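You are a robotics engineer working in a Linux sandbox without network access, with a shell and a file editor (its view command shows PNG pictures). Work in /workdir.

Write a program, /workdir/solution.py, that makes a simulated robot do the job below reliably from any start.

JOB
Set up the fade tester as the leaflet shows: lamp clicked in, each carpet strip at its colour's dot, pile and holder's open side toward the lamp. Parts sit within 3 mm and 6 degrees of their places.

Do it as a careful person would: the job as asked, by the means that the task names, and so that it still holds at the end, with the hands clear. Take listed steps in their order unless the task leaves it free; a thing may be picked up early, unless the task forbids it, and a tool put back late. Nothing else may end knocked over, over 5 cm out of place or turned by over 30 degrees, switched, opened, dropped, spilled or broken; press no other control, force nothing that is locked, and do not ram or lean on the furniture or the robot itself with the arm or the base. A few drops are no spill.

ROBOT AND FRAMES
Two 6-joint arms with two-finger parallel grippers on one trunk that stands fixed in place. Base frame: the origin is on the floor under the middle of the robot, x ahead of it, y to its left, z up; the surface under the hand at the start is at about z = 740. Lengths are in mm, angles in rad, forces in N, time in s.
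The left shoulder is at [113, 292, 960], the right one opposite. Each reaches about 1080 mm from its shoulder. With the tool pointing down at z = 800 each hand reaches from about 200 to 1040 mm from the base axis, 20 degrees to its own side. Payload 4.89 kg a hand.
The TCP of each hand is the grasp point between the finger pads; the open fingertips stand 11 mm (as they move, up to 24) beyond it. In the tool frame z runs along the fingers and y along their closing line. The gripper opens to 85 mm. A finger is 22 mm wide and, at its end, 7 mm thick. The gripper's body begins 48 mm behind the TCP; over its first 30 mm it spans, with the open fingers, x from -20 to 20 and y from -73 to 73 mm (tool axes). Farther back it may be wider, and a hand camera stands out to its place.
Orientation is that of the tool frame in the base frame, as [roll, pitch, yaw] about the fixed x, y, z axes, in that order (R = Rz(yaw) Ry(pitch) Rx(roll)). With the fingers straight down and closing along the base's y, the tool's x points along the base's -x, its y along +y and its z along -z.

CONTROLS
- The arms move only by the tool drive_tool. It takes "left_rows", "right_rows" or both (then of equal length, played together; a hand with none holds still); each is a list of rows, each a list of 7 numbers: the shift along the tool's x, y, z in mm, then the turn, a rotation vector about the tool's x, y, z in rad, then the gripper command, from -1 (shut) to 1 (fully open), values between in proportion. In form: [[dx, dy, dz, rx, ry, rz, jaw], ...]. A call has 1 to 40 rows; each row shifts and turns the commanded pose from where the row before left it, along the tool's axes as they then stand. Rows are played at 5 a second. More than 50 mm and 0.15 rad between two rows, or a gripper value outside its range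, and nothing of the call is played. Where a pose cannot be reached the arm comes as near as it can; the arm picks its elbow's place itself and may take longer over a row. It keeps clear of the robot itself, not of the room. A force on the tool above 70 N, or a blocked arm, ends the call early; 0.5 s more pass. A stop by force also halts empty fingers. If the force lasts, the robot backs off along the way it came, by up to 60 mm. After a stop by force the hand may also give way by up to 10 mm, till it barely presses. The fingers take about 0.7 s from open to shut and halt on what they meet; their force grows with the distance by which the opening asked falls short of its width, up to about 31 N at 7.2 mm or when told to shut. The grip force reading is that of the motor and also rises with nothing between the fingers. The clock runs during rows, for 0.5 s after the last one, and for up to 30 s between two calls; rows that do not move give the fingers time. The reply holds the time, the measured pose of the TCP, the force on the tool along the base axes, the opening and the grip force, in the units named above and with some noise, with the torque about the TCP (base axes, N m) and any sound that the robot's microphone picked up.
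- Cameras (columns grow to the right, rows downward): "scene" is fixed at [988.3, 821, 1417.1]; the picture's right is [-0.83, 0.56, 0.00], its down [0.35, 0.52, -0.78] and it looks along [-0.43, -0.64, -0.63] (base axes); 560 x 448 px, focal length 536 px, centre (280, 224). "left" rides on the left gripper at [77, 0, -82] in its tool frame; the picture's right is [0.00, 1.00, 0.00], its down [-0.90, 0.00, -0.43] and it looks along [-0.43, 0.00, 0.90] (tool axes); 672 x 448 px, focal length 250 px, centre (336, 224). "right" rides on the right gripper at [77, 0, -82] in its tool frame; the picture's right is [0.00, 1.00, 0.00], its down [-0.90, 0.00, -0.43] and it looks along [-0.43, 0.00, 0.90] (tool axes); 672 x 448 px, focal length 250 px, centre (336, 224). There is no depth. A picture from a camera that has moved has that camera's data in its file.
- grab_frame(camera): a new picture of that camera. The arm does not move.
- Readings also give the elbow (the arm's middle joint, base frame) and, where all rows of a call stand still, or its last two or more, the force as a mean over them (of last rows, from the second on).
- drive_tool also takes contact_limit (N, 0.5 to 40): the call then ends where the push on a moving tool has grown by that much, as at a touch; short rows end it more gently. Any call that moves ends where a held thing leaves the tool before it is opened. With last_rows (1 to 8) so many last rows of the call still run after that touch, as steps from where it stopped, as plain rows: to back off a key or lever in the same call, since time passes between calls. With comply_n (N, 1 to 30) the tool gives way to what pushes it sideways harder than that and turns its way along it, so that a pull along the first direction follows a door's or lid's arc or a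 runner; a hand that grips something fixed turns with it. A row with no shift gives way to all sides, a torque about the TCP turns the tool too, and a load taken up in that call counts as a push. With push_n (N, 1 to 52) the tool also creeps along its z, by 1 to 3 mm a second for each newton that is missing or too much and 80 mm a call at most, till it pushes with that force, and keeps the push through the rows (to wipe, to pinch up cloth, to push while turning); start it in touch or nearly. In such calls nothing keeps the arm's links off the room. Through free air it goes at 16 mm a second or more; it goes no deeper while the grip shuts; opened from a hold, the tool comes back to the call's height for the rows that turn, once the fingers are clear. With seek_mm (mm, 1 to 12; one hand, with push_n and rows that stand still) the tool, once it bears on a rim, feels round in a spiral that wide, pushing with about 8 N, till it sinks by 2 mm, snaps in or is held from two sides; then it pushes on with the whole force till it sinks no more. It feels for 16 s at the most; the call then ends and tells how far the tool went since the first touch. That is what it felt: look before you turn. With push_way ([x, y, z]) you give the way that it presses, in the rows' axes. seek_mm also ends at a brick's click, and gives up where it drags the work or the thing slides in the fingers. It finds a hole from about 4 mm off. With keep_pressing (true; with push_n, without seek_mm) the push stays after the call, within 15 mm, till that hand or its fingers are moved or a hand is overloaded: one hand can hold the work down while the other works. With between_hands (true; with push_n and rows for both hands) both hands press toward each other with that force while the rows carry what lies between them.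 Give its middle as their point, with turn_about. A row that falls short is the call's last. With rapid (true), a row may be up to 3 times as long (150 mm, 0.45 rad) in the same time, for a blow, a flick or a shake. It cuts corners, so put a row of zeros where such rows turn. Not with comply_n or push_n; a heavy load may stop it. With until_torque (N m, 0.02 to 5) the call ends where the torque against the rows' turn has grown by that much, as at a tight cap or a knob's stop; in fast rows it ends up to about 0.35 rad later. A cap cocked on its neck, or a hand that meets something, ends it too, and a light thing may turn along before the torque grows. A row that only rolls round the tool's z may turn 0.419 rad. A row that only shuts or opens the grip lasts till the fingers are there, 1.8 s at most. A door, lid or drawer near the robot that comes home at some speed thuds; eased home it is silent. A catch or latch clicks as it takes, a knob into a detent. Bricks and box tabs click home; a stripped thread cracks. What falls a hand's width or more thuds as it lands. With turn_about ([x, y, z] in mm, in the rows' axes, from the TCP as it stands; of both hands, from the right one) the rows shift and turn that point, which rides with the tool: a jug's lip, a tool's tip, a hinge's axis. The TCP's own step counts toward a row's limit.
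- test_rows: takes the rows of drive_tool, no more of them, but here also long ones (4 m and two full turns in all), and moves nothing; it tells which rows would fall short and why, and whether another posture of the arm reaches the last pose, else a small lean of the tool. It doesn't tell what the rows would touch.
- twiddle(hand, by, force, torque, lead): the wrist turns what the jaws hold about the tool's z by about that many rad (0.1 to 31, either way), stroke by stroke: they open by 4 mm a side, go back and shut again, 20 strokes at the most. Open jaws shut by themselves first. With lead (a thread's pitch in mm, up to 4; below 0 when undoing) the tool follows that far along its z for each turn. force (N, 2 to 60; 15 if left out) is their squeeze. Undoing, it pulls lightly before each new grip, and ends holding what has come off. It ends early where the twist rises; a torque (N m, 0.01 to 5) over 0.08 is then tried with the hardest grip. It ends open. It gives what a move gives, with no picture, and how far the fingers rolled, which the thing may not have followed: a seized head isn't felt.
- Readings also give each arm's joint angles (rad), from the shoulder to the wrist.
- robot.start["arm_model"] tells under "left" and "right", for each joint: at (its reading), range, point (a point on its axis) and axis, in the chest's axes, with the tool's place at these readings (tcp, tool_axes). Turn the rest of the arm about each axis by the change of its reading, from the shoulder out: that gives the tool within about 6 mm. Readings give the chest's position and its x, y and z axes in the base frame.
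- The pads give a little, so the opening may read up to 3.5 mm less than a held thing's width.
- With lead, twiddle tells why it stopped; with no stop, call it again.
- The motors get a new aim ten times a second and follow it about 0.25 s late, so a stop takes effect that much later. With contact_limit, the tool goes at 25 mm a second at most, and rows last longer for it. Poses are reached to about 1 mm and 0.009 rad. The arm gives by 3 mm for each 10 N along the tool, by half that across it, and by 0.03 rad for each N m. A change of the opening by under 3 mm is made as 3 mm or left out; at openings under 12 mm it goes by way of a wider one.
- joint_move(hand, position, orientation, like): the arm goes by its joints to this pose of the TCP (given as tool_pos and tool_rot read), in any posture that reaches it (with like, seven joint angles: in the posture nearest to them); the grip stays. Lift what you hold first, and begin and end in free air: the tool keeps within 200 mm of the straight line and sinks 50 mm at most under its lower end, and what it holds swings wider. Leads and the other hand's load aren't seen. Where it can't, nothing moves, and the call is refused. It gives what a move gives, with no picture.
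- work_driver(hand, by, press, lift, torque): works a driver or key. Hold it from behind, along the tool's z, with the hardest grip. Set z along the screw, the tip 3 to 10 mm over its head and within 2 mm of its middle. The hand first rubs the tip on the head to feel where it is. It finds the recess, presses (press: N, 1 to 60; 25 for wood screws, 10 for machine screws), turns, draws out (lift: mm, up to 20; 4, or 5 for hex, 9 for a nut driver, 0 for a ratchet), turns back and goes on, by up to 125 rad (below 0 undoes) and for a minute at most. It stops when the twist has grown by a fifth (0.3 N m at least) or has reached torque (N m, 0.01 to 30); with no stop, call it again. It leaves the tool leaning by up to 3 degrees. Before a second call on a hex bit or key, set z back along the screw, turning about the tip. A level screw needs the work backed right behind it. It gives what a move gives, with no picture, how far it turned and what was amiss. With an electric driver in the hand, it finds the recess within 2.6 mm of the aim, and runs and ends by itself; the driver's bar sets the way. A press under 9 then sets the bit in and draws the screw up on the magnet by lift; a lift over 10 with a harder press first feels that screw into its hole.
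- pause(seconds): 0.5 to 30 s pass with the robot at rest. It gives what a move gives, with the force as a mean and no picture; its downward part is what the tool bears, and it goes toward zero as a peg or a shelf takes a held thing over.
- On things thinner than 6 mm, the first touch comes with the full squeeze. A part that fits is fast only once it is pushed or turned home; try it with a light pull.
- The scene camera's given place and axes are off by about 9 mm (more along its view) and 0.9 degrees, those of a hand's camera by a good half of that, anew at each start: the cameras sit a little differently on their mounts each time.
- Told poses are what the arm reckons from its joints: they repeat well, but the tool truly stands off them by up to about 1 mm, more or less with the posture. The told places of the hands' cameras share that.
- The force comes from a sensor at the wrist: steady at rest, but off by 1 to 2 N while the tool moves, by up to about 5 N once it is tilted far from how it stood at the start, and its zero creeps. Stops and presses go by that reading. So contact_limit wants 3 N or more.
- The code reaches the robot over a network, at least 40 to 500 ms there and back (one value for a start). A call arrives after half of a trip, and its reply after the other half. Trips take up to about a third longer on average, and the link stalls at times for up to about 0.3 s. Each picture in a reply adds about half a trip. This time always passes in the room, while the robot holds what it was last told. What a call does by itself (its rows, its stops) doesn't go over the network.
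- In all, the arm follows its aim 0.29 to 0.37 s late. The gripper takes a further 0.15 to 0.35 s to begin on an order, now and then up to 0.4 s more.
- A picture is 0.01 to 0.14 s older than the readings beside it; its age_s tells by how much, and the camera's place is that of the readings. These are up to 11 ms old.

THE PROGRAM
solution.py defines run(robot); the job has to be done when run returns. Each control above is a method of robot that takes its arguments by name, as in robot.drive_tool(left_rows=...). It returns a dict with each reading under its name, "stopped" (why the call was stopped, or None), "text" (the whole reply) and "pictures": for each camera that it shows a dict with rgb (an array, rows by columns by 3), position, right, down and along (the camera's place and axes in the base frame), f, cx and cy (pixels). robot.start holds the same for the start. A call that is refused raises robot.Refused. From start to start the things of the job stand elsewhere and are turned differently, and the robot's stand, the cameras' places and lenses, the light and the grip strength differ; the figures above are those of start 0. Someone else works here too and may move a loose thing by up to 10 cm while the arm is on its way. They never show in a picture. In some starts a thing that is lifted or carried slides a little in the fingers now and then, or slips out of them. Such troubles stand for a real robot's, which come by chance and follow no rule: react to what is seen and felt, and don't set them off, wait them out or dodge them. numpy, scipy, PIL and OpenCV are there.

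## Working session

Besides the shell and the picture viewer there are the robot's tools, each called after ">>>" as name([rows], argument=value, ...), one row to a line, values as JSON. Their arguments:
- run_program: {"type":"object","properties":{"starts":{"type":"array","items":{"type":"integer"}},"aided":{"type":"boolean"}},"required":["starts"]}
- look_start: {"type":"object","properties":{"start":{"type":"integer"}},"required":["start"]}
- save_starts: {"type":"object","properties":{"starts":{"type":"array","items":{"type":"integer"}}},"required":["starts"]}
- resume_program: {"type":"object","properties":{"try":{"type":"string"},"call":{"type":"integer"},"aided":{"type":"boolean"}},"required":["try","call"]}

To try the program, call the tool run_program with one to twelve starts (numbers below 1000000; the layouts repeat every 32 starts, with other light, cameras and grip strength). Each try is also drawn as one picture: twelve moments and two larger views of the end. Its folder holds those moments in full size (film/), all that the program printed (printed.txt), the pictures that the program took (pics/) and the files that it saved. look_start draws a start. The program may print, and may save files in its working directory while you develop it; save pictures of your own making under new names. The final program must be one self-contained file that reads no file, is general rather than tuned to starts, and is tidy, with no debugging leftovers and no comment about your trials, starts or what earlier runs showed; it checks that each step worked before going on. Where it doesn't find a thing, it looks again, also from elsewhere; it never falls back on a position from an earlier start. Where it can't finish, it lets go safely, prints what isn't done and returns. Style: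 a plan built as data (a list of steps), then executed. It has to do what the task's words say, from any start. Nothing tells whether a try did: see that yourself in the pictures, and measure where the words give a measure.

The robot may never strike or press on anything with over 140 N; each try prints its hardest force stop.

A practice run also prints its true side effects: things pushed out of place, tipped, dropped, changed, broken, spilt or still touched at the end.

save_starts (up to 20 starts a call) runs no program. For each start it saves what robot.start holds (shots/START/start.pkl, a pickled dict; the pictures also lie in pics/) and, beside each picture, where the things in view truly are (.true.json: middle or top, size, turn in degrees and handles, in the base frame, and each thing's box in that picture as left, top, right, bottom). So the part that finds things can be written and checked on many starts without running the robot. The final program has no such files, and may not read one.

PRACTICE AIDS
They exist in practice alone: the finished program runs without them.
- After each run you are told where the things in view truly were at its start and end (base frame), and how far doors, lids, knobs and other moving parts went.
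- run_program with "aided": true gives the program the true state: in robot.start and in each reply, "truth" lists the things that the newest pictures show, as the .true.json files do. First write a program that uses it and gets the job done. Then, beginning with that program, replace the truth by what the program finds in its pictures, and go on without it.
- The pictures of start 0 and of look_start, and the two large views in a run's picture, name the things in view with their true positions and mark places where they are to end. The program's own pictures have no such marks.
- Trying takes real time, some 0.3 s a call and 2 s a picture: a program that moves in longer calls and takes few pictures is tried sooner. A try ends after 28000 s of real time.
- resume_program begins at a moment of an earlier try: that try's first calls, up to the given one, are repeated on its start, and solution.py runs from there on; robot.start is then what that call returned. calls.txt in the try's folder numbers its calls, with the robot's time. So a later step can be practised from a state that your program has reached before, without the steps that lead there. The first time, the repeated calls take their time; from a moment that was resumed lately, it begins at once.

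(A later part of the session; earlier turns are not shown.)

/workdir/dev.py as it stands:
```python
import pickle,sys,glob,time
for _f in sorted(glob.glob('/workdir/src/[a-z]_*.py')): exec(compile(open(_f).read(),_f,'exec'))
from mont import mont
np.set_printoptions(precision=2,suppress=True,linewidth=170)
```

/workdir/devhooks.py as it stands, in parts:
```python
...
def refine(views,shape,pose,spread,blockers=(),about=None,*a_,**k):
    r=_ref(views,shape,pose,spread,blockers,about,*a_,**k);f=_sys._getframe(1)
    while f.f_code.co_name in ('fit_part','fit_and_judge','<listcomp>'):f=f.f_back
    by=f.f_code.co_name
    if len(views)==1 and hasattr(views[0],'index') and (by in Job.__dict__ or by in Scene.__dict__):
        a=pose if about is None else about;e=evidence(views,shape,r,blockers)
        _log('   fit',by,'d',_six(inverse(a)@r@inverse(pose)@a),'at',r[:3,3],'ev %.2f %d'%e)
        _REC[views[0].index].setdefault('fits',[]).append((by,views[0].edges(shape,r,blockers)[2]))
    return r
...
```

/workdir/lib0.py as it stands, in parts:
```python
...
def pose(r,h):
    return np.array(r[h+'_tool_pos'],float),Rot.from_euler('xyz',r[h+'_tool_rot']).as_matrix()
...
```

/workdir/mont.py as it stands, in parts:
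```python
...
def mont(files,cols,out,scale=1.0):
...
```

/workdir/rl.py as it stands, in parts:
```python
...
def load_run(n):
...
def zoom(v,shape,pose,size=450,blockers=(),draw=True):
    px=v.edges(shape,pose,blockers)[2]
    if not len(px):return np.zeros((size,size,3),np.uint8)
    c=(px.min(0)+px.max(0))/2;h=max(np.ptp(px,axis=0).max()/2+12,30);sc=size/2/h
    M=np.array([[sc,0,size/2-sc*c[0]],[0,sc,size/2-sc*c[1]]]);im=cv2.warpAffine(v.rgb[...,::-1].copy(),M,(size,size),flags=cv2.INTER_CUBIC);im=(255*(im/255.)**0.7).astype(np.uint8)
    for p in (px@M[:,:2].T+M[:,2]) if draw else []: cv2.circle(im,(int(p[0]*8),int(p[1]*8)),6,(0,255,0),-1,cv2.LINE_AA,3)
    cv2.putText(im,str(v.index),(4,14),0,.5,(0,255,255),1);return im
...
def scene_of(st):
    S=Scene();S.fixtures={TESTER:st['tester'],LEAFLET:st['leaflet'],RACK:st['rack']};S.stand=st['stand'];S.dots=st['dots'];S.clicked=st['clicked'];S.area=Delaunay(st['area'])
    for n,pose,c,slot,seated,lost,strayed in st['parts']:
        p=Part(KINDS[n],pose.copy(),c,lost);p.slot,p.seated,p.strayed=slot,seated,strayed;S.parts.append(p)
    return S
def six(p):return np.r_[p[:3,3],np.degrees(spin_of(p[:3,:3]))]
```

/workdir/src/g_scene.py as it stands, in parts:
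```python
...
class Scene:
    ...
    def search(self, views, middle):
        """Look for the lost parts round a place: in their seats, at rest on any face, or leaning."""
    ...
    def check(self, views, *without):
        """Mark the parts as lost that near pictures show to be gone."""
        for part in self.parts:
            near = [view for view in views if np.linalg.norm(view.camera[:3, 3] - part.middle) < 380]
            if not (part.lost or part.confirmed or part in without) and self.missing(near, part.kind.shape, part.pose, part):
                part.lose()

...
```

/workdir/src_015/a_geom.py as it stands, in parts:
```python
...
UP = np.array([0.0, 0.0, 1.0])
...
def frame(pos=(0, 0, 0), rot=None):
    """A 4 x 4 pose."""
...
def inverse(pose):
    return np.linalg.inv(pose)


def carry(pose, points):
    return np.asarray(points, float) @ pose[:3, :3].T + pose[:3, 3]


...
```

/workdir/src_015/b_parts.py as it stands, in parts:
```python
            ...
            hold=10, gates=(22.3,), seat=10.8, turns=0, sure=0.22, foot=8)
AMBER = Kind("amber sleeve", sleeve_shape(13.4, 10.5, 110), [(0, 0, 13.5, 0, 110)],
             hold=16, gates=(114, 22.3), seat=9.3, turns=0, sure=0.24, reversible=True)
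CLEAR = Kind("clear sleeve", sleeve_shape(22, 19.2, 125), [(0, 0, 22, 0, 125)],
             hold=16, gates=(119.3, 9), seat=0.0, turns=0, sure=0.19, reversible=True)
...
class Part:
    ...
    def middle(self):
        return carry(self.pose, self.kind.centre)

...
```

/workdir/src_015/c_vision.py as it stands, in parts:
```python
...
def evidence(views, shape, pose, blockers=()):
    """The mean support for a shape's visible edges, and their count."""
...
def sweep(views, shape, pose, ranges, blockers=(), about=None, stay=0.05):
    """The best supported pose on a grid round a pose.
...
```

>>> run_program(starts=[3], aided=true)

```text
start 3: the program ran to its end; ended at 925 s after 321 calls; force stops 0; side effects: none; picture: runs/017_start3/film.png
truly, at the start (base frame, mm): strip holder middle [682.0, 246.0, 773.0], turned 81.0 degrees; red fade strip middle [834.0, 135.0, 795.0], turned -135.0 degrees; black hood middle [575.0, 141.0, 754.0], turned -149.0 degrees; strip holder middle [776.0, 319.0, 773.0], turned -135.0 degrees; blue fade strip middle [752.0, 217.0, 795.0], turned -135.0 degrees; black hood middle [377.0, -85.0, 754.0], turned 90.0 degrees; strip holder middle [877.0, 237.0, 773.0], turned -169.0 degrees; green fade strip middle [875.0, 94.0, 795.0], turned -135.0 degrees; black hood middle [526.0, 107.0, 754.0], turned 158.0 degrees; strip holder middle [955.0, 150.0, 773.0], turned 45.0 degrees; yellow fade strip middle [793.0, 176.0, 795.0], turned -135.0 degrees; black hood middle [694.0, -312.0, 754.0], turned -42.0 degrees; amber filter sleeve middle [629.0, -196.0, 795.0], turned -123.0 degrees; clear filter sleeve middle [483.0, -193.0, 802.0], turned -84.0 degrees; lamp lid middle [455.0, 21.0, 756.0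], turned -126.0 degrees; lamp tube middle [509.0, -54.0, 800.0], turned -108.0 degrees
truly, at the end (base frame, mm): strip holder middle [703.0, 67.0, 816.0], turned 0.0 degrees; red fade strip middle [768.0, 3.0, 846.0], turned -90.0 degrees; black hood middle [575.0, 141.0, 754.0], turned -149.0 degrees; strip holder middle [768.0, 3.0, 816.0], turned -90.0 degrees; blue fade strip middle [746.0, 201.0, 817.0], turned -158.0 degrees; black hood middle [377.0, -85.0, 754.0], turned 90.0 degrees; strip holder middle [703.0, -60.0, 816.0], turned -180.0 degrees; green fade strip middle [875.0, 94.0, 795.0], turned -135.0 degrees; black hood middle [526.0, 107.0, 754.0], turned 158.0 degrees; strip holder middle [640.0, 3.0, 816.0], turned 90.0 degrees; yellow fade strip middle [793.0, 176.0, 795.0], turned -135.0 degrees; black hood middle [694.0, -312.0, 754.0], turned -42.0 degrees; amber filter sleeve middle [629.0, -196.0, 795.0], turned -123.0 degrees; clear filter sleeve middle [483.0, -193.0, 802.0], turned -84.0 degrees; lamp lid middle [455.0, 21.0, 756.0], turned -126.0 degrees; lamp tube middle [509.0, -54.0, 800.0], turned -108.0 degrees
At the holder at the red dot: the holder slipped out of the fingers.
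At the holder at the blue dot: the holder slipped out of the fingers.
At the holder at the green dot: the holder has slid too far in the fingers.
At the strip at the red dot: the red strip slipped out of the fingers.
At the strip at the blue dot: the blue strip slipped out of the fingers.
Stopped: the blue strip cannot be found.
Not done: the strip at the blue dot; the strip at the green dot; the strip at the yellow dot; the hood at the red dot; the hood at the blue dot; the hood at the green dot; the hood at the yellow dot; the last look at the tester.
```

```bash
cd /workdir; grep -c ^ok mc3.txt; grep FAIL mc3.txt | cut -c1-220; grep -v "^.\{7\}   fit\|feel\|look [0-9]" runs/017_start3/log.txt | sed -n 19,140p | cut -c1-170
```

```text
98
FAIL 5 10 strip        up [-0. -1.  0.] low 44 r 65 room 0 32s stri:l60n  there is no free way for the left arm.
FAIL 21 15 hood         up [-0.  1. -0.] low 44 r 36 room 0 60s   there is no way to take the hood.
  73.9 fit the holder at the red dot
  73.9 take left holder grasp(w46 c0.0 tilt0)
 107.3 put left place(T [64.05  0.   -0.7 ] 0)
 111.1    TEXT heard: thud
 111.1    FORCED DROP holder [696.04 203.39 907.  ]
 111.1    LOST holder [696.04 203.39 907.  ] by _mv2
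 111.1 TROUBLE in put the holder slipped out of the fingers
 111.1 TROUBLE in fit the holder slipped out of the fingers
 115.0 find_lost
 115.0 look_about [696.04 203.39 907.  ] 0.0
 135.1    LOST holder [775.32 319.9  773.14] by check
 135.1 search None cpu 7.7
 135.1       holder  [709.86 330.19 749.22] up [-1.  0. -0.] yaw -132  ev 0.46 980
 135.1       holder  [798.28 338.22 772.23] up [-0. -0.  1.] yaw -52  ev 0.35 795
 135.1 fit the holder at the red dot
 135.1 take left holder grasp(w46 c0.0 tilt0)
 157.0 put left place(T [64.05  0.   -0.7 ] 0)
 171.9    held d [ 0.02  0.45 -0.72  0.07  0.14  0.1 ] ev 0.53 196
 188.1 fit the holder at the blue dot
 188.1 take left holder grasp(w46 c0.0 tilt0)
 212.8 put left place(T [ 0.   64.05 -0.7 ] 1)
 216.2    TEXT heard: thud
 216.2    FORCED DROP holder [846.68 207.91 886.18]
 216.2    LOST holder [846.68 207.91 886.18] by _mv2
 216.2 TROUBLE in put the holder slipped out of the fingers
 216.2 TROUBLE in fit the holder slipped out of the fingers
 220.0 find_lost
 220.0 look_about [846.68 207.91 886.18] 0.0
 237.6    LOST holder [955.08 150.84 772.41] by check
 237.6 search None cpu 8.6
 237.6       holder  [988.83 126.17 748.92] up [ 1.  0. -0.] yaw 19  ev 0.40 749
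 237.6       holder  [987.3  212.01 749.26] up [ 1.  0. -0.] yaw -174  ev 0.36 870
 237.6 fit the holder at the blue dot
 237.6 take left holder grasp(w46 c9.0 tilt30)
 267.7 put left place(T [ 0.   64.05 -0.7 ] 1)
 274.1    held d [-0.09  0.54  0.42  0.02 -0.2  -0.15] ev 0.42 245
 291.9 fit the holder at the green dot
 291.9 take left holder grasp(w46 c14.5 tilt55)
 313.0 put left place(- [642.97 203.7  740.  ] None)
 321.0    held d [-1.12  0.35  0.38 -0.02 -0.28 -0.1 ] ev 0.53 245
 321.0 TROUBLE in put the holder has slid too far in the fingers
 321.0 TROUBLE in fit the holder has slid too far in the fingers
 321.0 put left place(- [422.97 -36.3  740.  ] None)
 335.3    held d [-0.09 -0.2   0.32  0.06  0.03  0.1 ] ev 0.43 245
 347.0 fit the holder at the yellow dot
 347.0 take left holder grasp(w46 c0.0 tilt0)
 366.9 put left place(T [ -0.   -64.05  -0.7 ] 3)
 371.1    held d [ 0.06  0.52 -0.2  -0.08 -0.17 -0.15] ev 0.52 196
 388.8 fit the holder at the green dot
 388.8 take left holder grasp(w46 c11.4 tilt111)
 408.8 put left place(- [671.86 187.64 749.  ] None)
 419.8    held d [-0.02 -0.14  0.45  0.02 -0.07 -0.4 ] ev 0.60 178
 432.9 fit the holder at the green dot
 432.9 take left holder grasp(w46 c8.0 tilt40)
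 454.6 put left place(T [-64.05   0.    -0.7 ] 2)
 462.6    held d [-0.62  0.55  3.59  0.01  6.51 -0.01] ev 0.50 178
 488.6    held d [-3.6   0.61  3.58  0.03 -0.02  0.06] ev 0.57 178
 500.0 fit the strip at the red dot
 500.0 take left red strip grasp(w39 c0.0 tilt0)
 516.7 put left place(T [64.05  0.   14.5 ] 0)
 518.7    FORCED DROP red strip [830.82 130.28 830.54]
 518.7    LOST red strip [830.82 130.28 830.54] by _mv2
 518.7 TROUBLE in put the red strip slipped out of the fingers
 518.7 TROUBLE in fit the red strip slipped out of the fingers
 522.5 find_lost
 522.5 look_about [830.82 130.28 830.54] 0.0
 539.2 search None cpu 0.5
 539.2       red strip  [833.23 135.8  795.39] up [-0. -0.  1.] yaw -45  ev 0.45 850
 539.2 fit the strip at the red dot
 539.2 take left red strip grasp(w39 c0.0 tilt0)
 562.5 put left place(T [64.05  0.   14.5 ] 0)
 577.0    held d [-0.21 -0.06  0.18 -0.03  0.1  -0.05] ev 0.37 179
 593.5 fit the strip at the blue dot
 593.5 take left blue strip grasp(w39 c0.0 tilt0)
 619.1 put left place(T [ 0.   64.05 14.5 ] 1)
 622.3    FORCED DROP blue strip [744.42 195.38 843.64]
 622.3    LOST blue strip [744.42 195.38 843.64] by _mv2
 622.3 TROUBLE in put the blue strip slipped out of the fingers
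 622.3 TROUBLE in fit the blue strip slipped out of the fingers
 626.1 find_lost
 626.1 look_about [744.42 195.38 843.64] 0.0
 642.9 search None cpu 13.0
 642.9       blue strip LOST [744.42 195.38 843.64] up [-0. -0.  1.] yaw -79  ev 0.03 1018
 642.9 look_about [744.42 195.38 843.64] 0.5
 673.6 search None cpu 13.2
 673.6       blue strip LOST [744.42 195.38 843.64] up [-0. -0.  1.] yaw -79  ev 0.14 1113
 673.6 look_about [828.15 220.79 783.87] 0.0
 704.5 search None cpu 12.9
 704.5       blue strip LOST [744.42 195.38 843.64] up [-0. -0.  1.] yaw -79  ev 0.09 951
 704.5 look_about [578.15 220.79 783.87] 0.0
 735.8 search None cpu 13.8
 735.8       blue strip LOST [744.42 195.38 843.64] up [-0. -0.  1.] yaw -79  ev 0.13 702
 735.8 look_about [703.15   4.28 783.87] 0.3
 768.1 search None cpu 12.8
 768.1       blue strip LOST [744.42 195.38 843.64] up [-0. -0.  1.] yaw -79  ev 0.17 477
 768.1 look_about [953.15   4.28 783.87] 0.0
 798.5 search None cpu 12.5
 798.5       blue strip LOST [744.42 195.38 843.64] up [-0. -0.  1.] yaw -79  ev 0.03 611
 798.5 look_about [453.15   4.28 783.87] 0.0
 830.4 search None cpu 13.4
 830.4       blue strip LOST [744.42 195.38 843.64] up [-0. -0.  1.] yaw -79  ev 0.00 0
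 830.4 look_about [ 828.15 -212.23  783.87] 0.0
 873.8 search None cpu 12.0
 873.8       blue strip LOST [744.42 195.38 843.64] up [-0. -0.  1.] yaw -79  ev 0.00 0
 873.8 look_about [ 578.15 -212.23  783.87] 0.0
 904.1 search None cpu 13.3
 904.1       blue strip LOST [744.42 195.38 843.64] up [-0. -0.  1.] yaw -79  ev 0.00 0
 904.1 TROUBLE in find_lost the blue strip cannot be found
 904.1 withdraw
 925.0 END cpu 172.208913585 pics 91 calls 321
```

View /workdir/runs/017_start3/film.png

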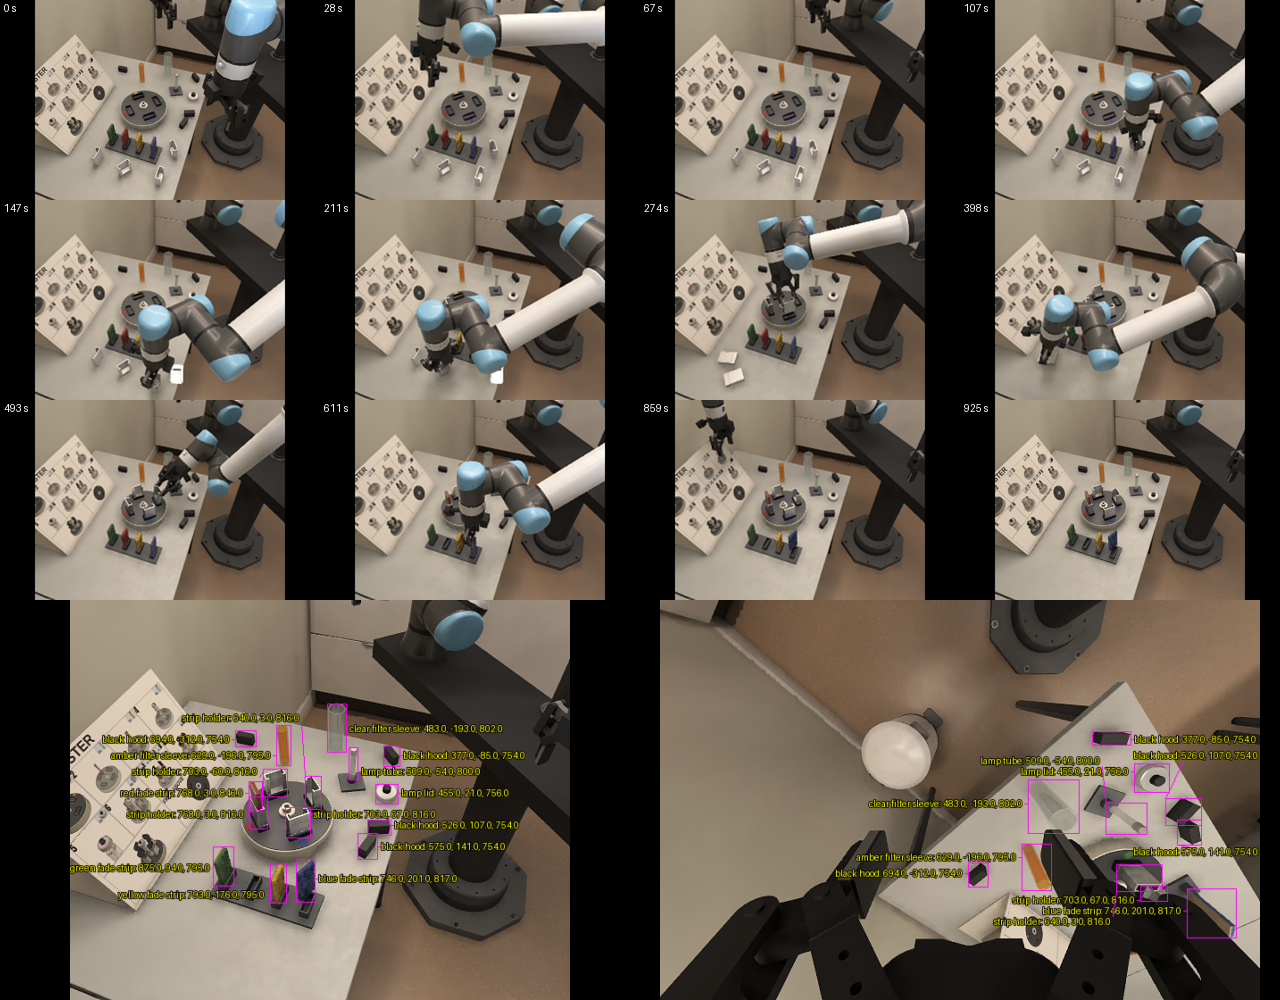

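```bash
cd /workdir; awk '$1>=291 && $1<=347 || $1>=432 && $1<=500' runs/017_start3/log.txt | cut -c1-170; cat ovz.py; cat mont.py
```

```text
 291.9 look 31 left put call 111
 291.9    fit sight_fixture d [-0.41 -0.3   0.16 -0.   -0.   -0.08] at [702.97   3.7  783.64] ev 0.57 368
 291.9    fit sight_put d [-0.3   0.22 -0.53  0.   -0.06 -0.12] at [702.88  67.45 782.41] ev 0.40 193
 291.9 fit the holder at the green dot
 291.9 take left holder grasp(w46 c14.5 tilt55)
 301.6 look 32 left take call 113
 301.6    fit sight_loose d [ 0.22 -0.13 -0.19 -0.   -0.    0.03] at [1019.47  210.2   749.07] ev 0.43 200
 301.6    fit sight_loose d [ 0.19 -0.    0.02 -0.   -0.   -0.01] at [1019.67  210.19  749.09] ev 0.34 245
 301.6    fit sight_loose d [-0.08  0.02 -0.02  0.   -0.   -0.11] at [953.49 213.64 749.04] ev 0.25 227
 301.6    fit sight_loose d [-0.11  0.02  0.02  0.   -0.   -0.08] at [953.45 213.62 749.09] ev 0.47 153
 308.7    feel [  0.   0. -36.] 5 free [955.34 213.27 765.56] F [-0.7  0.3  0.3] gap 65.5
 313.0 put left place(- [642.97 203.7  740.  ] None)
 321.0 look 33 left enter call 121
 321.0    held d [-1.12  0.35  0.38 -0.02 -0.28 -0.1 ] ev 0.53 245
 321.0 TROUBLE in put the holder has slid too far in the fingers
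 321.0 TROUBLE in fit the holder has slid too far in the fingers
 321.0 put left place(- [422.97 -36.3  740.  ] None)
 335.3 look 34 left enter call 124
 335.3    held d [-0.09 -0.2   0.32  0.06  0.03  0.1 ] ev 0.43 245
 339.5    feel [ -0.  -0. -23.] 5 free [-280.13  -40.48  -39.4 ] F [-0.9  0.6 -0.8] gap 46.5
 342.8    feel [-0.  -0.  -8.2] 4 touch [-279.78  -40.47  -43.9 ] F [-1.   0.4  0.2] gap 46.5
 347.0 look 35 left put call 131
 347.0    fit sight_put d [ 0.36 -0.03 -0.37 -0.02 -0.25 -0.16] at [422.77 -36.59 739.63] ev 0.39 245
 347.0 fit the holder at the yellow dot
 347.0 take left holder grasp(w46 c0.0 tilt0)
 432.9 look 41 left put call 170
 432.9    fit sight_put d [-0.39  0.13 -0.15  0.08 -0.27 -0.02] at [672.06 187.69 748.61] ev 0.58 176
 432.9 fit the holder at the green dot
 432.9 take left holder grasp(w46 c8.0 tilt40)
 445.1 look 42 left take call 173
 445.1    fit sight_loose d [-0.47  0.42 -0.26  0.    0.    0.15] at [671.63 188.18 748.35] ev 0.55 176
 445.1    fit sight_loose d [ 0.85 -0.47  0.11 -0.   -0.    0.03] at [672.49 187.72 748.46] ev 0.38 245
 445.1    fit sight_loose d [-0.04  0.02  0.05  0.    0.    0.  ] at [614.3  220.98 748.09] ev 0.30 225
 445.1    fit sight_loose d [-0.07  0.04 -0.02  0.    0.    0.02] at [614.27 220.99 748.02] ev 0.53 153
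 449.6    feel [  0.   0. -36.] 5 free [613.17 221.44 762.62] F [-0.7  0.7 -0.3] gap 65.5
 454.6 put left place(T [-64.05   0.    -0.7 ] 2)
 462.6 look 43 left enter call 179
 462.6    held d [-0.62  0.55  3.59  0.01  6.51 -0.01] ev 0.50 178
 462.6    fit sight_fixture d [ 0.8   0.31 -0.73  0.    0.   -0.05] at [703.09   4.45 783.42] ev 0.51 422
 466.9    feel [ -0.  -0. -22.] 5 free [-63.95  -0.54  17.68] F [-0.7  0.6 -0.1] gap 46.5
 470.7    feel [-0.  -0.  -9.3] 4 touch [-64.72   0.09   9.31] F [-0.3  0.4  0.6] gap 46.5
 477.1    feel [-0.  -0.  -8.7] 4 touch [-62.52   0.39   9.61] F [-0.6  0.5  0.1] gap 46.5
 482.2    feel [-0.  -0.  -8.6] 4 touch [-64.05   0.79   9.43] F [-0.2  0.6  0.9] gap 46.5
 487.2    feel [-0. -0. -9.] 4 touch [-64.81  -0.81   9.41] F [0.2 0.  0.6] gap 46.5
 488.6 look 44 left enter call 195
 488.6    held d [-3.6   0.61  3.58  0.03 -0.02  0.06] ev 0.57 178
 488.6    fit sight_fixture d [ 1.09 -0.24 -0.34  0.    0.   -0.01] at [703.18   4.21 783.08] ev 0.47 346
 493.0    feel [-0.  -0.  -8.7] 4 free [-63.06  -0.09   8.66] F [1.  0.8 2.3] gap 46.5
 495.7    feel [ -0.   -0.  -17.4] 6 touch [-62.5    0.06  -1.08] F [1.5 0.  0.7] gap 46.5
 500.0 look 45 left put call 201
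 500.0    fit sight_fixture d [ 0.13  0.08  0.16  0.    0.   -0.  ] at [703.31   4.3  783.23] ev 0.50 346
 500.0    fit sight_put d [ 0.69 -0.39  0.08  0.03  0.29 -0.06] at [638.56   3.76 782.61] ev 0.45 147
 500.0 fit the strip at the red dot
 500.0 take left red strip grasp(w39 c0.0 tilt0)
import sys,pickle,glob,cv2,numpy as np
from mont import mont
# ovz.py RUN idx[:fit] ... zoomed crop around a fit; shows raw and overlay
a=sys.argv[1];run=glob.glob(f'/workdir/runs/{int(a):03d}_*')[0] if a.isdigit() else '/workdir/runs/%03d_start%s'%(int(a.split('/')[0]),a.split('/')[1])
R=pickle.load(open(run+'/rec.pkl','rb'))['rec']
F=[f for f in sorted(glob.glob(run+'/pics/*.png'),key=lambda f:int(f.split('/')[-1].split('_')[0])) if '/000_' not in f];F=F[len(F)-len(R):]
ims=[]
for a in sys.argv[2:]:
    i,k=(list(map(int,a.split(':')))+[0])[:2];px=R[i]['fits'][k][1];c=(px.min(0)+px.max(0))/2;h=max(np.ptp(px,axis=0).max()/2+14,40);sc=225/h
    M=np.array([[sc,0,225-sc*c[0]],[0,sc,225-sc*c[1]]]);im=cv2.warpAffine(cv2.imread(F[i]),M,(450,450),flags=cv2.INTER_CUBIC)
    im=(255*(im/255.)**0.75).astype(np.uint8)
    for p in px@M[:,:2].T+M[:,2]: cv2.circle(im,(int(p[0]*8),int(p[1]*8)),7,(0,255,0),-1,cv2.LINE_AA,3)
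    cv2.putText(im,a,(4,14),0,.5,(0,255,255),1);ims.append(im)
mont(ims,3,'/workdir/view/ov.png')
import sys,cv2,numpy as np
def mont(files,cols,out,scale=1.0):
    ims=[cv2.imread(f) if isinstance(f,str) else f for f in files]
    ims=[cv2.resize(i,None,fx=scale,fy=scale,interpolation=cv2.INTER_AREA if scale<1 else cv2.INTER_CUBIC) for i in ims]
    h=max(i.shape[0] for i in ims);w=max(i.shape[1] for i in ims)
    rows=(len(ims)+cols-1)//cols
    M=np.zeros((rows*h,cols*w,3),np.uint8)
    for k,i in enumerate(ims):
        M[k//cols*h:k//cols*h+i.shape[0],k%cols*w:k%cols*w+i.shape[1]]=i
    cv2.imwrite(out,M)
if __name__=='__main__':
    mont(sys.argv[4:],int(sys.argv[2]),sys.argv[1],float(sys.argv[3]))
```

```bash
cd /workdir; python3 ovz.py 17 43:0 44:0 33:0
```

```text
(no output)
```

View /workdir/view/ov.png

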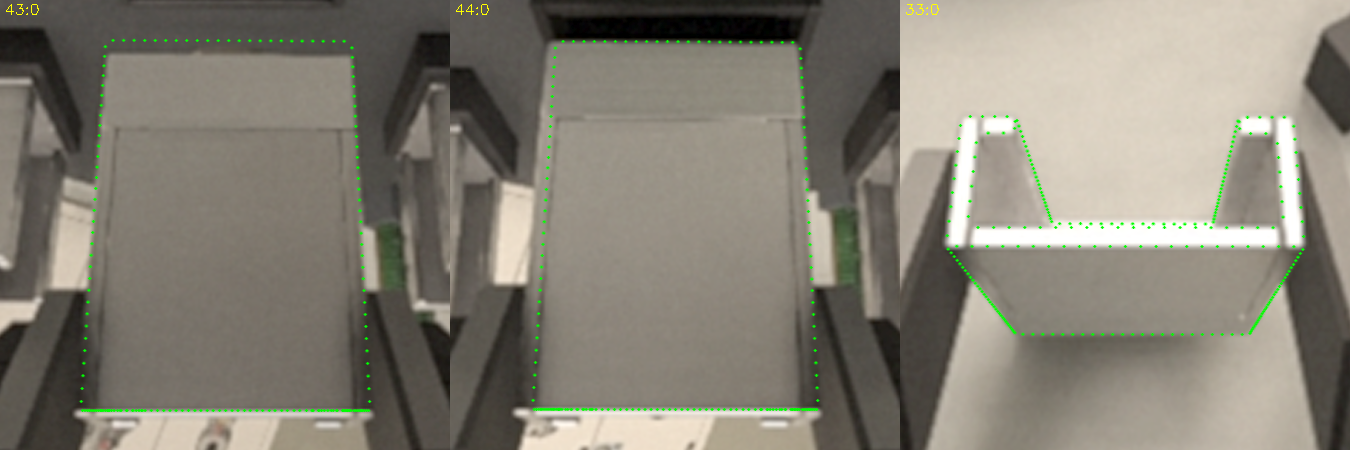

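```bash
cd /workdir; cat > t31.py <<'E'
from rl import *
D,R,view=load_run(sys.argv[1]);ims=[]
for i in map(int,sys.argv[2:]):
    v=view(i);st=R[i]['state'];S=scene_of(st);k,grip,w=list(st['held'].values())[0];part=S.parts[k];tool=R[i]['tool'];part.pose=tool@grip
    shape,blockers=part.kind.shape,S.blockers(part);top=frame(carry(part.pose,part.kind.height*UP),tool[:3,:3])
    def fitted(pose,shift,tip):return refine([v],shape,pose,(shift,.5,shift,.004,tip,.01),blockers,top)
    firm=fitted(sweep([v],shape,part.pose,{0:(1.5,.5),1:(1.5,.5)},blockers,top),.6,.006)
    slid=fitted(sweep([v],shape,part.pose,{0:(6,.5),1:(1.5,.5),2:(15,.5)},blockers,top,stay=.03),1.,.006)
    tipped=fitted(sweep([v],shape,slid,{0:(4,.8),2:(4,.8),4:(.35,1/part.kind.height)},blockers,top),1.,.02)
    print('down in tool',-tool[2,:3],'grip',six(grip))
    for n,p in (('nom',part.pose),('firm',firm),('slid',slid),('tip',tipped)):
        print(i,n,six(inverse(top)@p@inverse(part.pose)@top),'%.2f %d'%evidence([v],shape,p,blockers));ims.append(zoom(v,shape,p,380,blockers))
mont(ims,4,'view/ov.png')
E
python3 t31.py 17 43 44
```

```text
down in tool [0.64 0.   0.77] grip [  32.13   -0.     60.98 -169.14    0.     61.56]
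43 nom [ 0.  0.  0.  0. -0.  0.] 0.26 180
43 firm [ 1.02  0.49  0.34  0.01 -0.2  -0.05] 0.41 180
43 slid [ 0.91  0.48  0.5   0.01 -0.13 -0.02] 0.41 180
43 tip [-0.62  0.55  3.59  0.01  6.51 -0.01] 0.50 178
down in tool [ 0.73 -0.    0.69] grip [  36.97    0.53   59.43 -165.36    0.01   71.07]
44 nom [-0. -0.  0. -0.  0. -0.] 0.43 178
44 firm [ 0.04 -0.4  -0.24 -0.   -0.01  0.03] 0.50 178
44 slid [-3.6   0.61  3.58  0.03 -0.02  0.06] 0.57 178
44 tip [-3.61  0.61  3.59  0.07 -0.03  0.09] 0.57 178
```

View /workdir/view/ov.png

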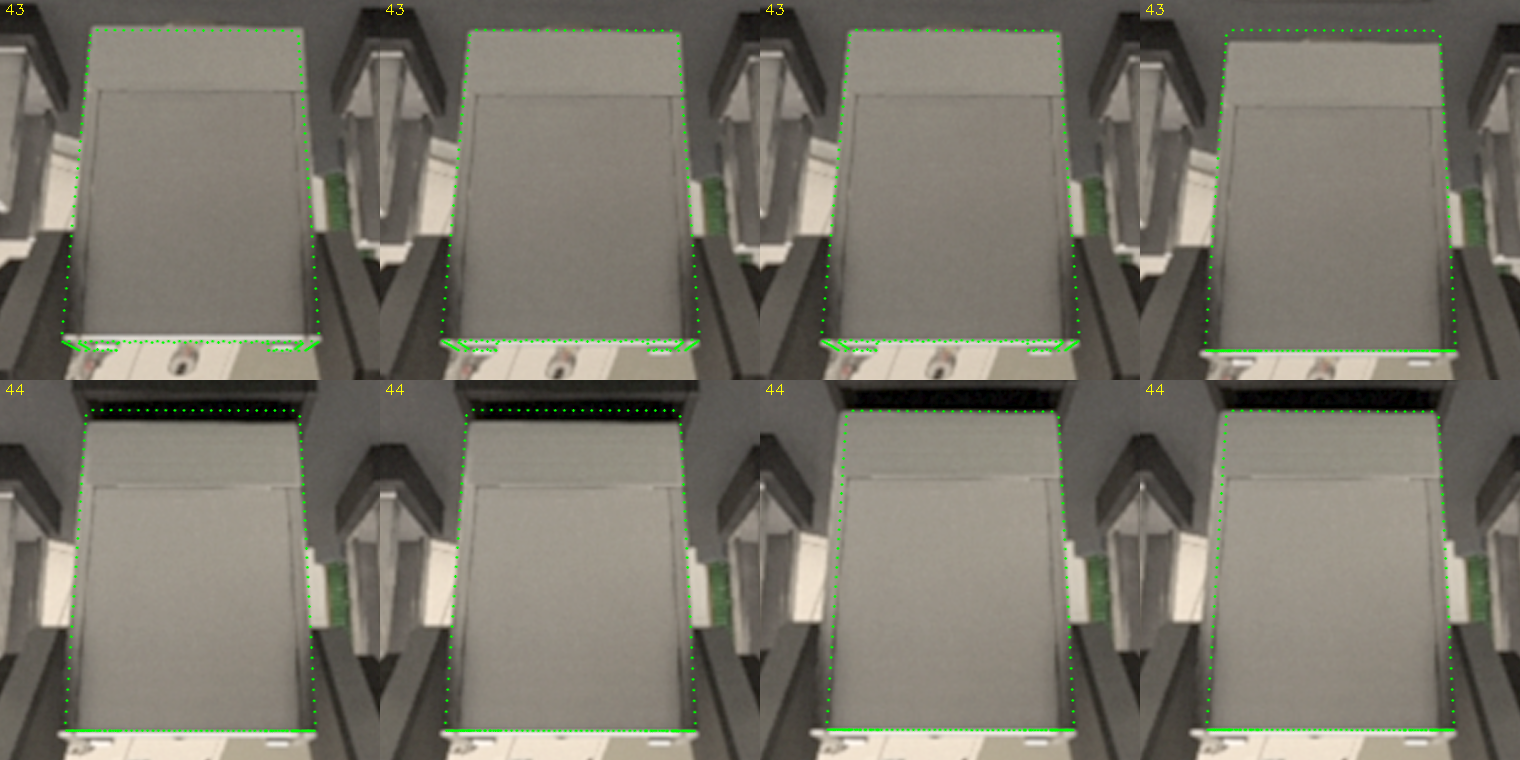

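```bash
cd /workdir; cat t16.py; ls runs; cat > t32.py <<'E'
# replay searches of recorded runs: t32.py RUN [lookidx..]
from rl import *
def groups(R):
    G=[]
    for i,r in enumerate(R):
        if r['by']=='look_about' and any(p[5] for p in r['state']['parts']):
            if G and G[-1][-1]==i-1 and len(G[-1])<4:G[-1].append(i)
            else:G.append([i])
    return G
def centres(run):
    out=[];import re
    for l in open(run+'/log.txt'):
        if 'look_about [' in l:c=np.array(l.split('[')[1].split(']')[0].split(),float);out.append((c,[]))
        m=re.search(r'look (\d+) \w+ look_about',l)
        if m:out[-1][1].append(int(m.group(1)))
    return out
TN={'strip holder':'holder','black hood':'hood','amber filter sleeve':'amber sleeve','clear filter sleeve':'clear sleeve'}
if __name__=='__main__':
  ims=[]
  for a in sys.argv[1:]:
    a,*sel=a.split(':');D,R,view=load_run(a);run='/workdir/runs/%03d_start%s'%(int(a.split('/')[0]),a.split('/')[1])
    for c,idx in centres(run):
        if len(idx)<2 or (sel and str(idx[0]) not in sel):continue
        S=scene_of(R[idx[0]]['state'])
        if not S.lost or (not sel and min(np.linalg.norm(p.middle[:2]-c[:2]) for p in S.lost)>1):continue
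        V=[view(i) for i in idx];t=time.process_time();S.check(V);was=S.lost;S.search(V,c)
        T=[t for i in idx for t in R[i].get('truth') or []]
        for p in was:
            mine=[np.array(t['centre'] if 'centre' in t else t['middle']) for t in T if TN.get(t['name'],t['name'].replace('fade ',''))==p.name]
            err=min([np.linalg.norm(m-p.middle) for m in mine],default=-1)
            print(a,idx[0],p.name,'LOST' if p.lost else '',p.middle,'up',p.pose[2,:3],'ev %.2f %d'%evidence(V,p.kind.shape,p.pose,S.blockers(p)),'err %.1f cpu %.0f'%(err,time.process_time()-t),flush=True)
            if not p.lost:ims+=[zoom(v,p.kind.shape,p.pose,250,S.blockers(p)) for v in V[::2]]
  if ims:mont(ims,6,'view/ov.png')
E
python3 t32.py 17/3 13/3 13/4
```

```text
# offline take_stock on stored surveys
from rl import *
L=pickle.load(open('layouts.pkl','rb'))
K={'strip holder':HOLDER,'black hood':HOOD,'amber filter sleeve':AMBER,'clear filter sleeve':CLEAR,'lamp lid':LID,'lamp tube':LAMP}
for a in sys.argv[1:]:
    s=int(a.split('/')[1])%32
    D,R,view=load_run(a);V=[view(i) for i in range(16)];S=Scene();S.fixtures[TESTER]=D['end']['tester'];t0=time.time()
    ok=S.take_stock(V);print(s,ok,'%.1fs'%(time.time()-t0),np.degrees(yaw_of(S.fixtures[LEAFLET])).round() if ok else '')
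    o=[]
    for p in S.parts:
        T=[t for t in L[s][1] if K.get(t['name'],STRIP) is p.kind and (p.colour or '') in t['name']]
        t=min(T,key=lambda t:np.linalg.norm(p.middle-t['centre']));d=np.linalg.norm(p.middle-t['centre']);dy=np.degrees(wrap((p.kind.turns or 0)*(yaw_of(p.pose)-np.radians(t['yaw']+90))))
        o.append('%s%s %.0f/%.0f e%.2f'%('!!' if p.lost or d>5 or abs(dy)>12 else '',p.name[:4],d,dy,evidence(V,p.kind.shape,p.pose,S.blockers(p))[0]))
    print('   ',' | '.join(o))
002_start1
004_start0
005_start0
006_start0
006_start1
006_start2
007_start0
008_start0
009_start0
010_start1
010_start12
010_start14
010_start18
010_start2
010_start22
010_start23
010_start7
011_start0
012_start0
012_start1
012_start7
013_start3
013_start4
014_start4
015_start11
015_start12
015_start2
015_start5
016_start12
017_start3
17/3 17 holder  [709.86 330.19 749.23] up [-1.  0. -0.] ev 0.46 980 err 0.3 cpu 8
17/3 17 holder  [798.28 338.23 772.23] up [-0. -0.  1.] ev 0.35 795 err 1.6 cpu 8
17/3 25 holder  [988.83 126.18 748.93] up [ 1.  0. -0.] ev 0.40 749 err 0.3 cpu 8
17/3 25 holder  [987.3  212.01 749.25] up [ 1.  0. -0.] ev 0.36 870 err 1.1 cpu 8
17/3 47 red strip  [833.23 135.8  795.39] up [-0. -0.  1.] ev 0.45 850 err 1.2 cpu 1
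17/3 55 blue strip LOST [744.42 195.38 843.64] up [-0. -0.  1.] ev 0.03 1018 err 27.3 cpu 13
17/3 59 blue strip LOST [744.42 195.38 843.64] up [-0. -0.  1.] ev 0.14 1113 err 27.3 cpu 13
13/3 17 lamp tube  [703.93 -32.23 790.79] up [ 1. -0. -0.] ev 0.38 805 err -1.0 cpu 2
13/3 22 lamp tube  [704.5  -32.11 791.21] up [1. 0. 0.] ev 0.37 809 err -1.0 cpu 2
13/3 27 lamp tube  [704.1  -32.08 791.03] up [ 1. -0. -0.] ev 0.37 809 err -1.0 cpu 2
13/3 32 lamp tube  [704.03 -32.13 790.96] up [ 1. -0. -0.] ev 0.37 808 err -1.0 cpu 2
13/4 17 lamp tube  [510.23  41.   747.69] up [ 1.  0. -0.] ev 0.34 678 err -1.0 cpu 2
13/4 22 lamp tube  [509.7   40.82 747.68] up [ 1. -0. -0.] ev 0.29 772 err -1.0 cpu 6
13/4 33 amber sleeve LOST [663.81  32.14 997.1 ] up [ 0. -0.  1.] ev -0.01 75 err -1.0 cpu 4
13/4 37 amber sleeve LOST [663.81  32.14 997.1 ] up [ 0. -0.  1.] ev 0.04 76 err -1.0 cpu 4
13/4 50 hood  [ 541.9  -264.43  754.89] up [ 0. -0.  1.] ev 0.44 653 err -1.0 cpu 5
13/4 55 amber sleeve  [ 504.35 -214.17  753.77] up [ 1. -0.  0.] ev 0.39 804 err -1.0 cpu 1
13/4 60 amber sleeve  [ 504.31 -214.21  753.7 ] up [ 1. -0. -0.] ev 0.39 805 err -1.0 cpu 1
```

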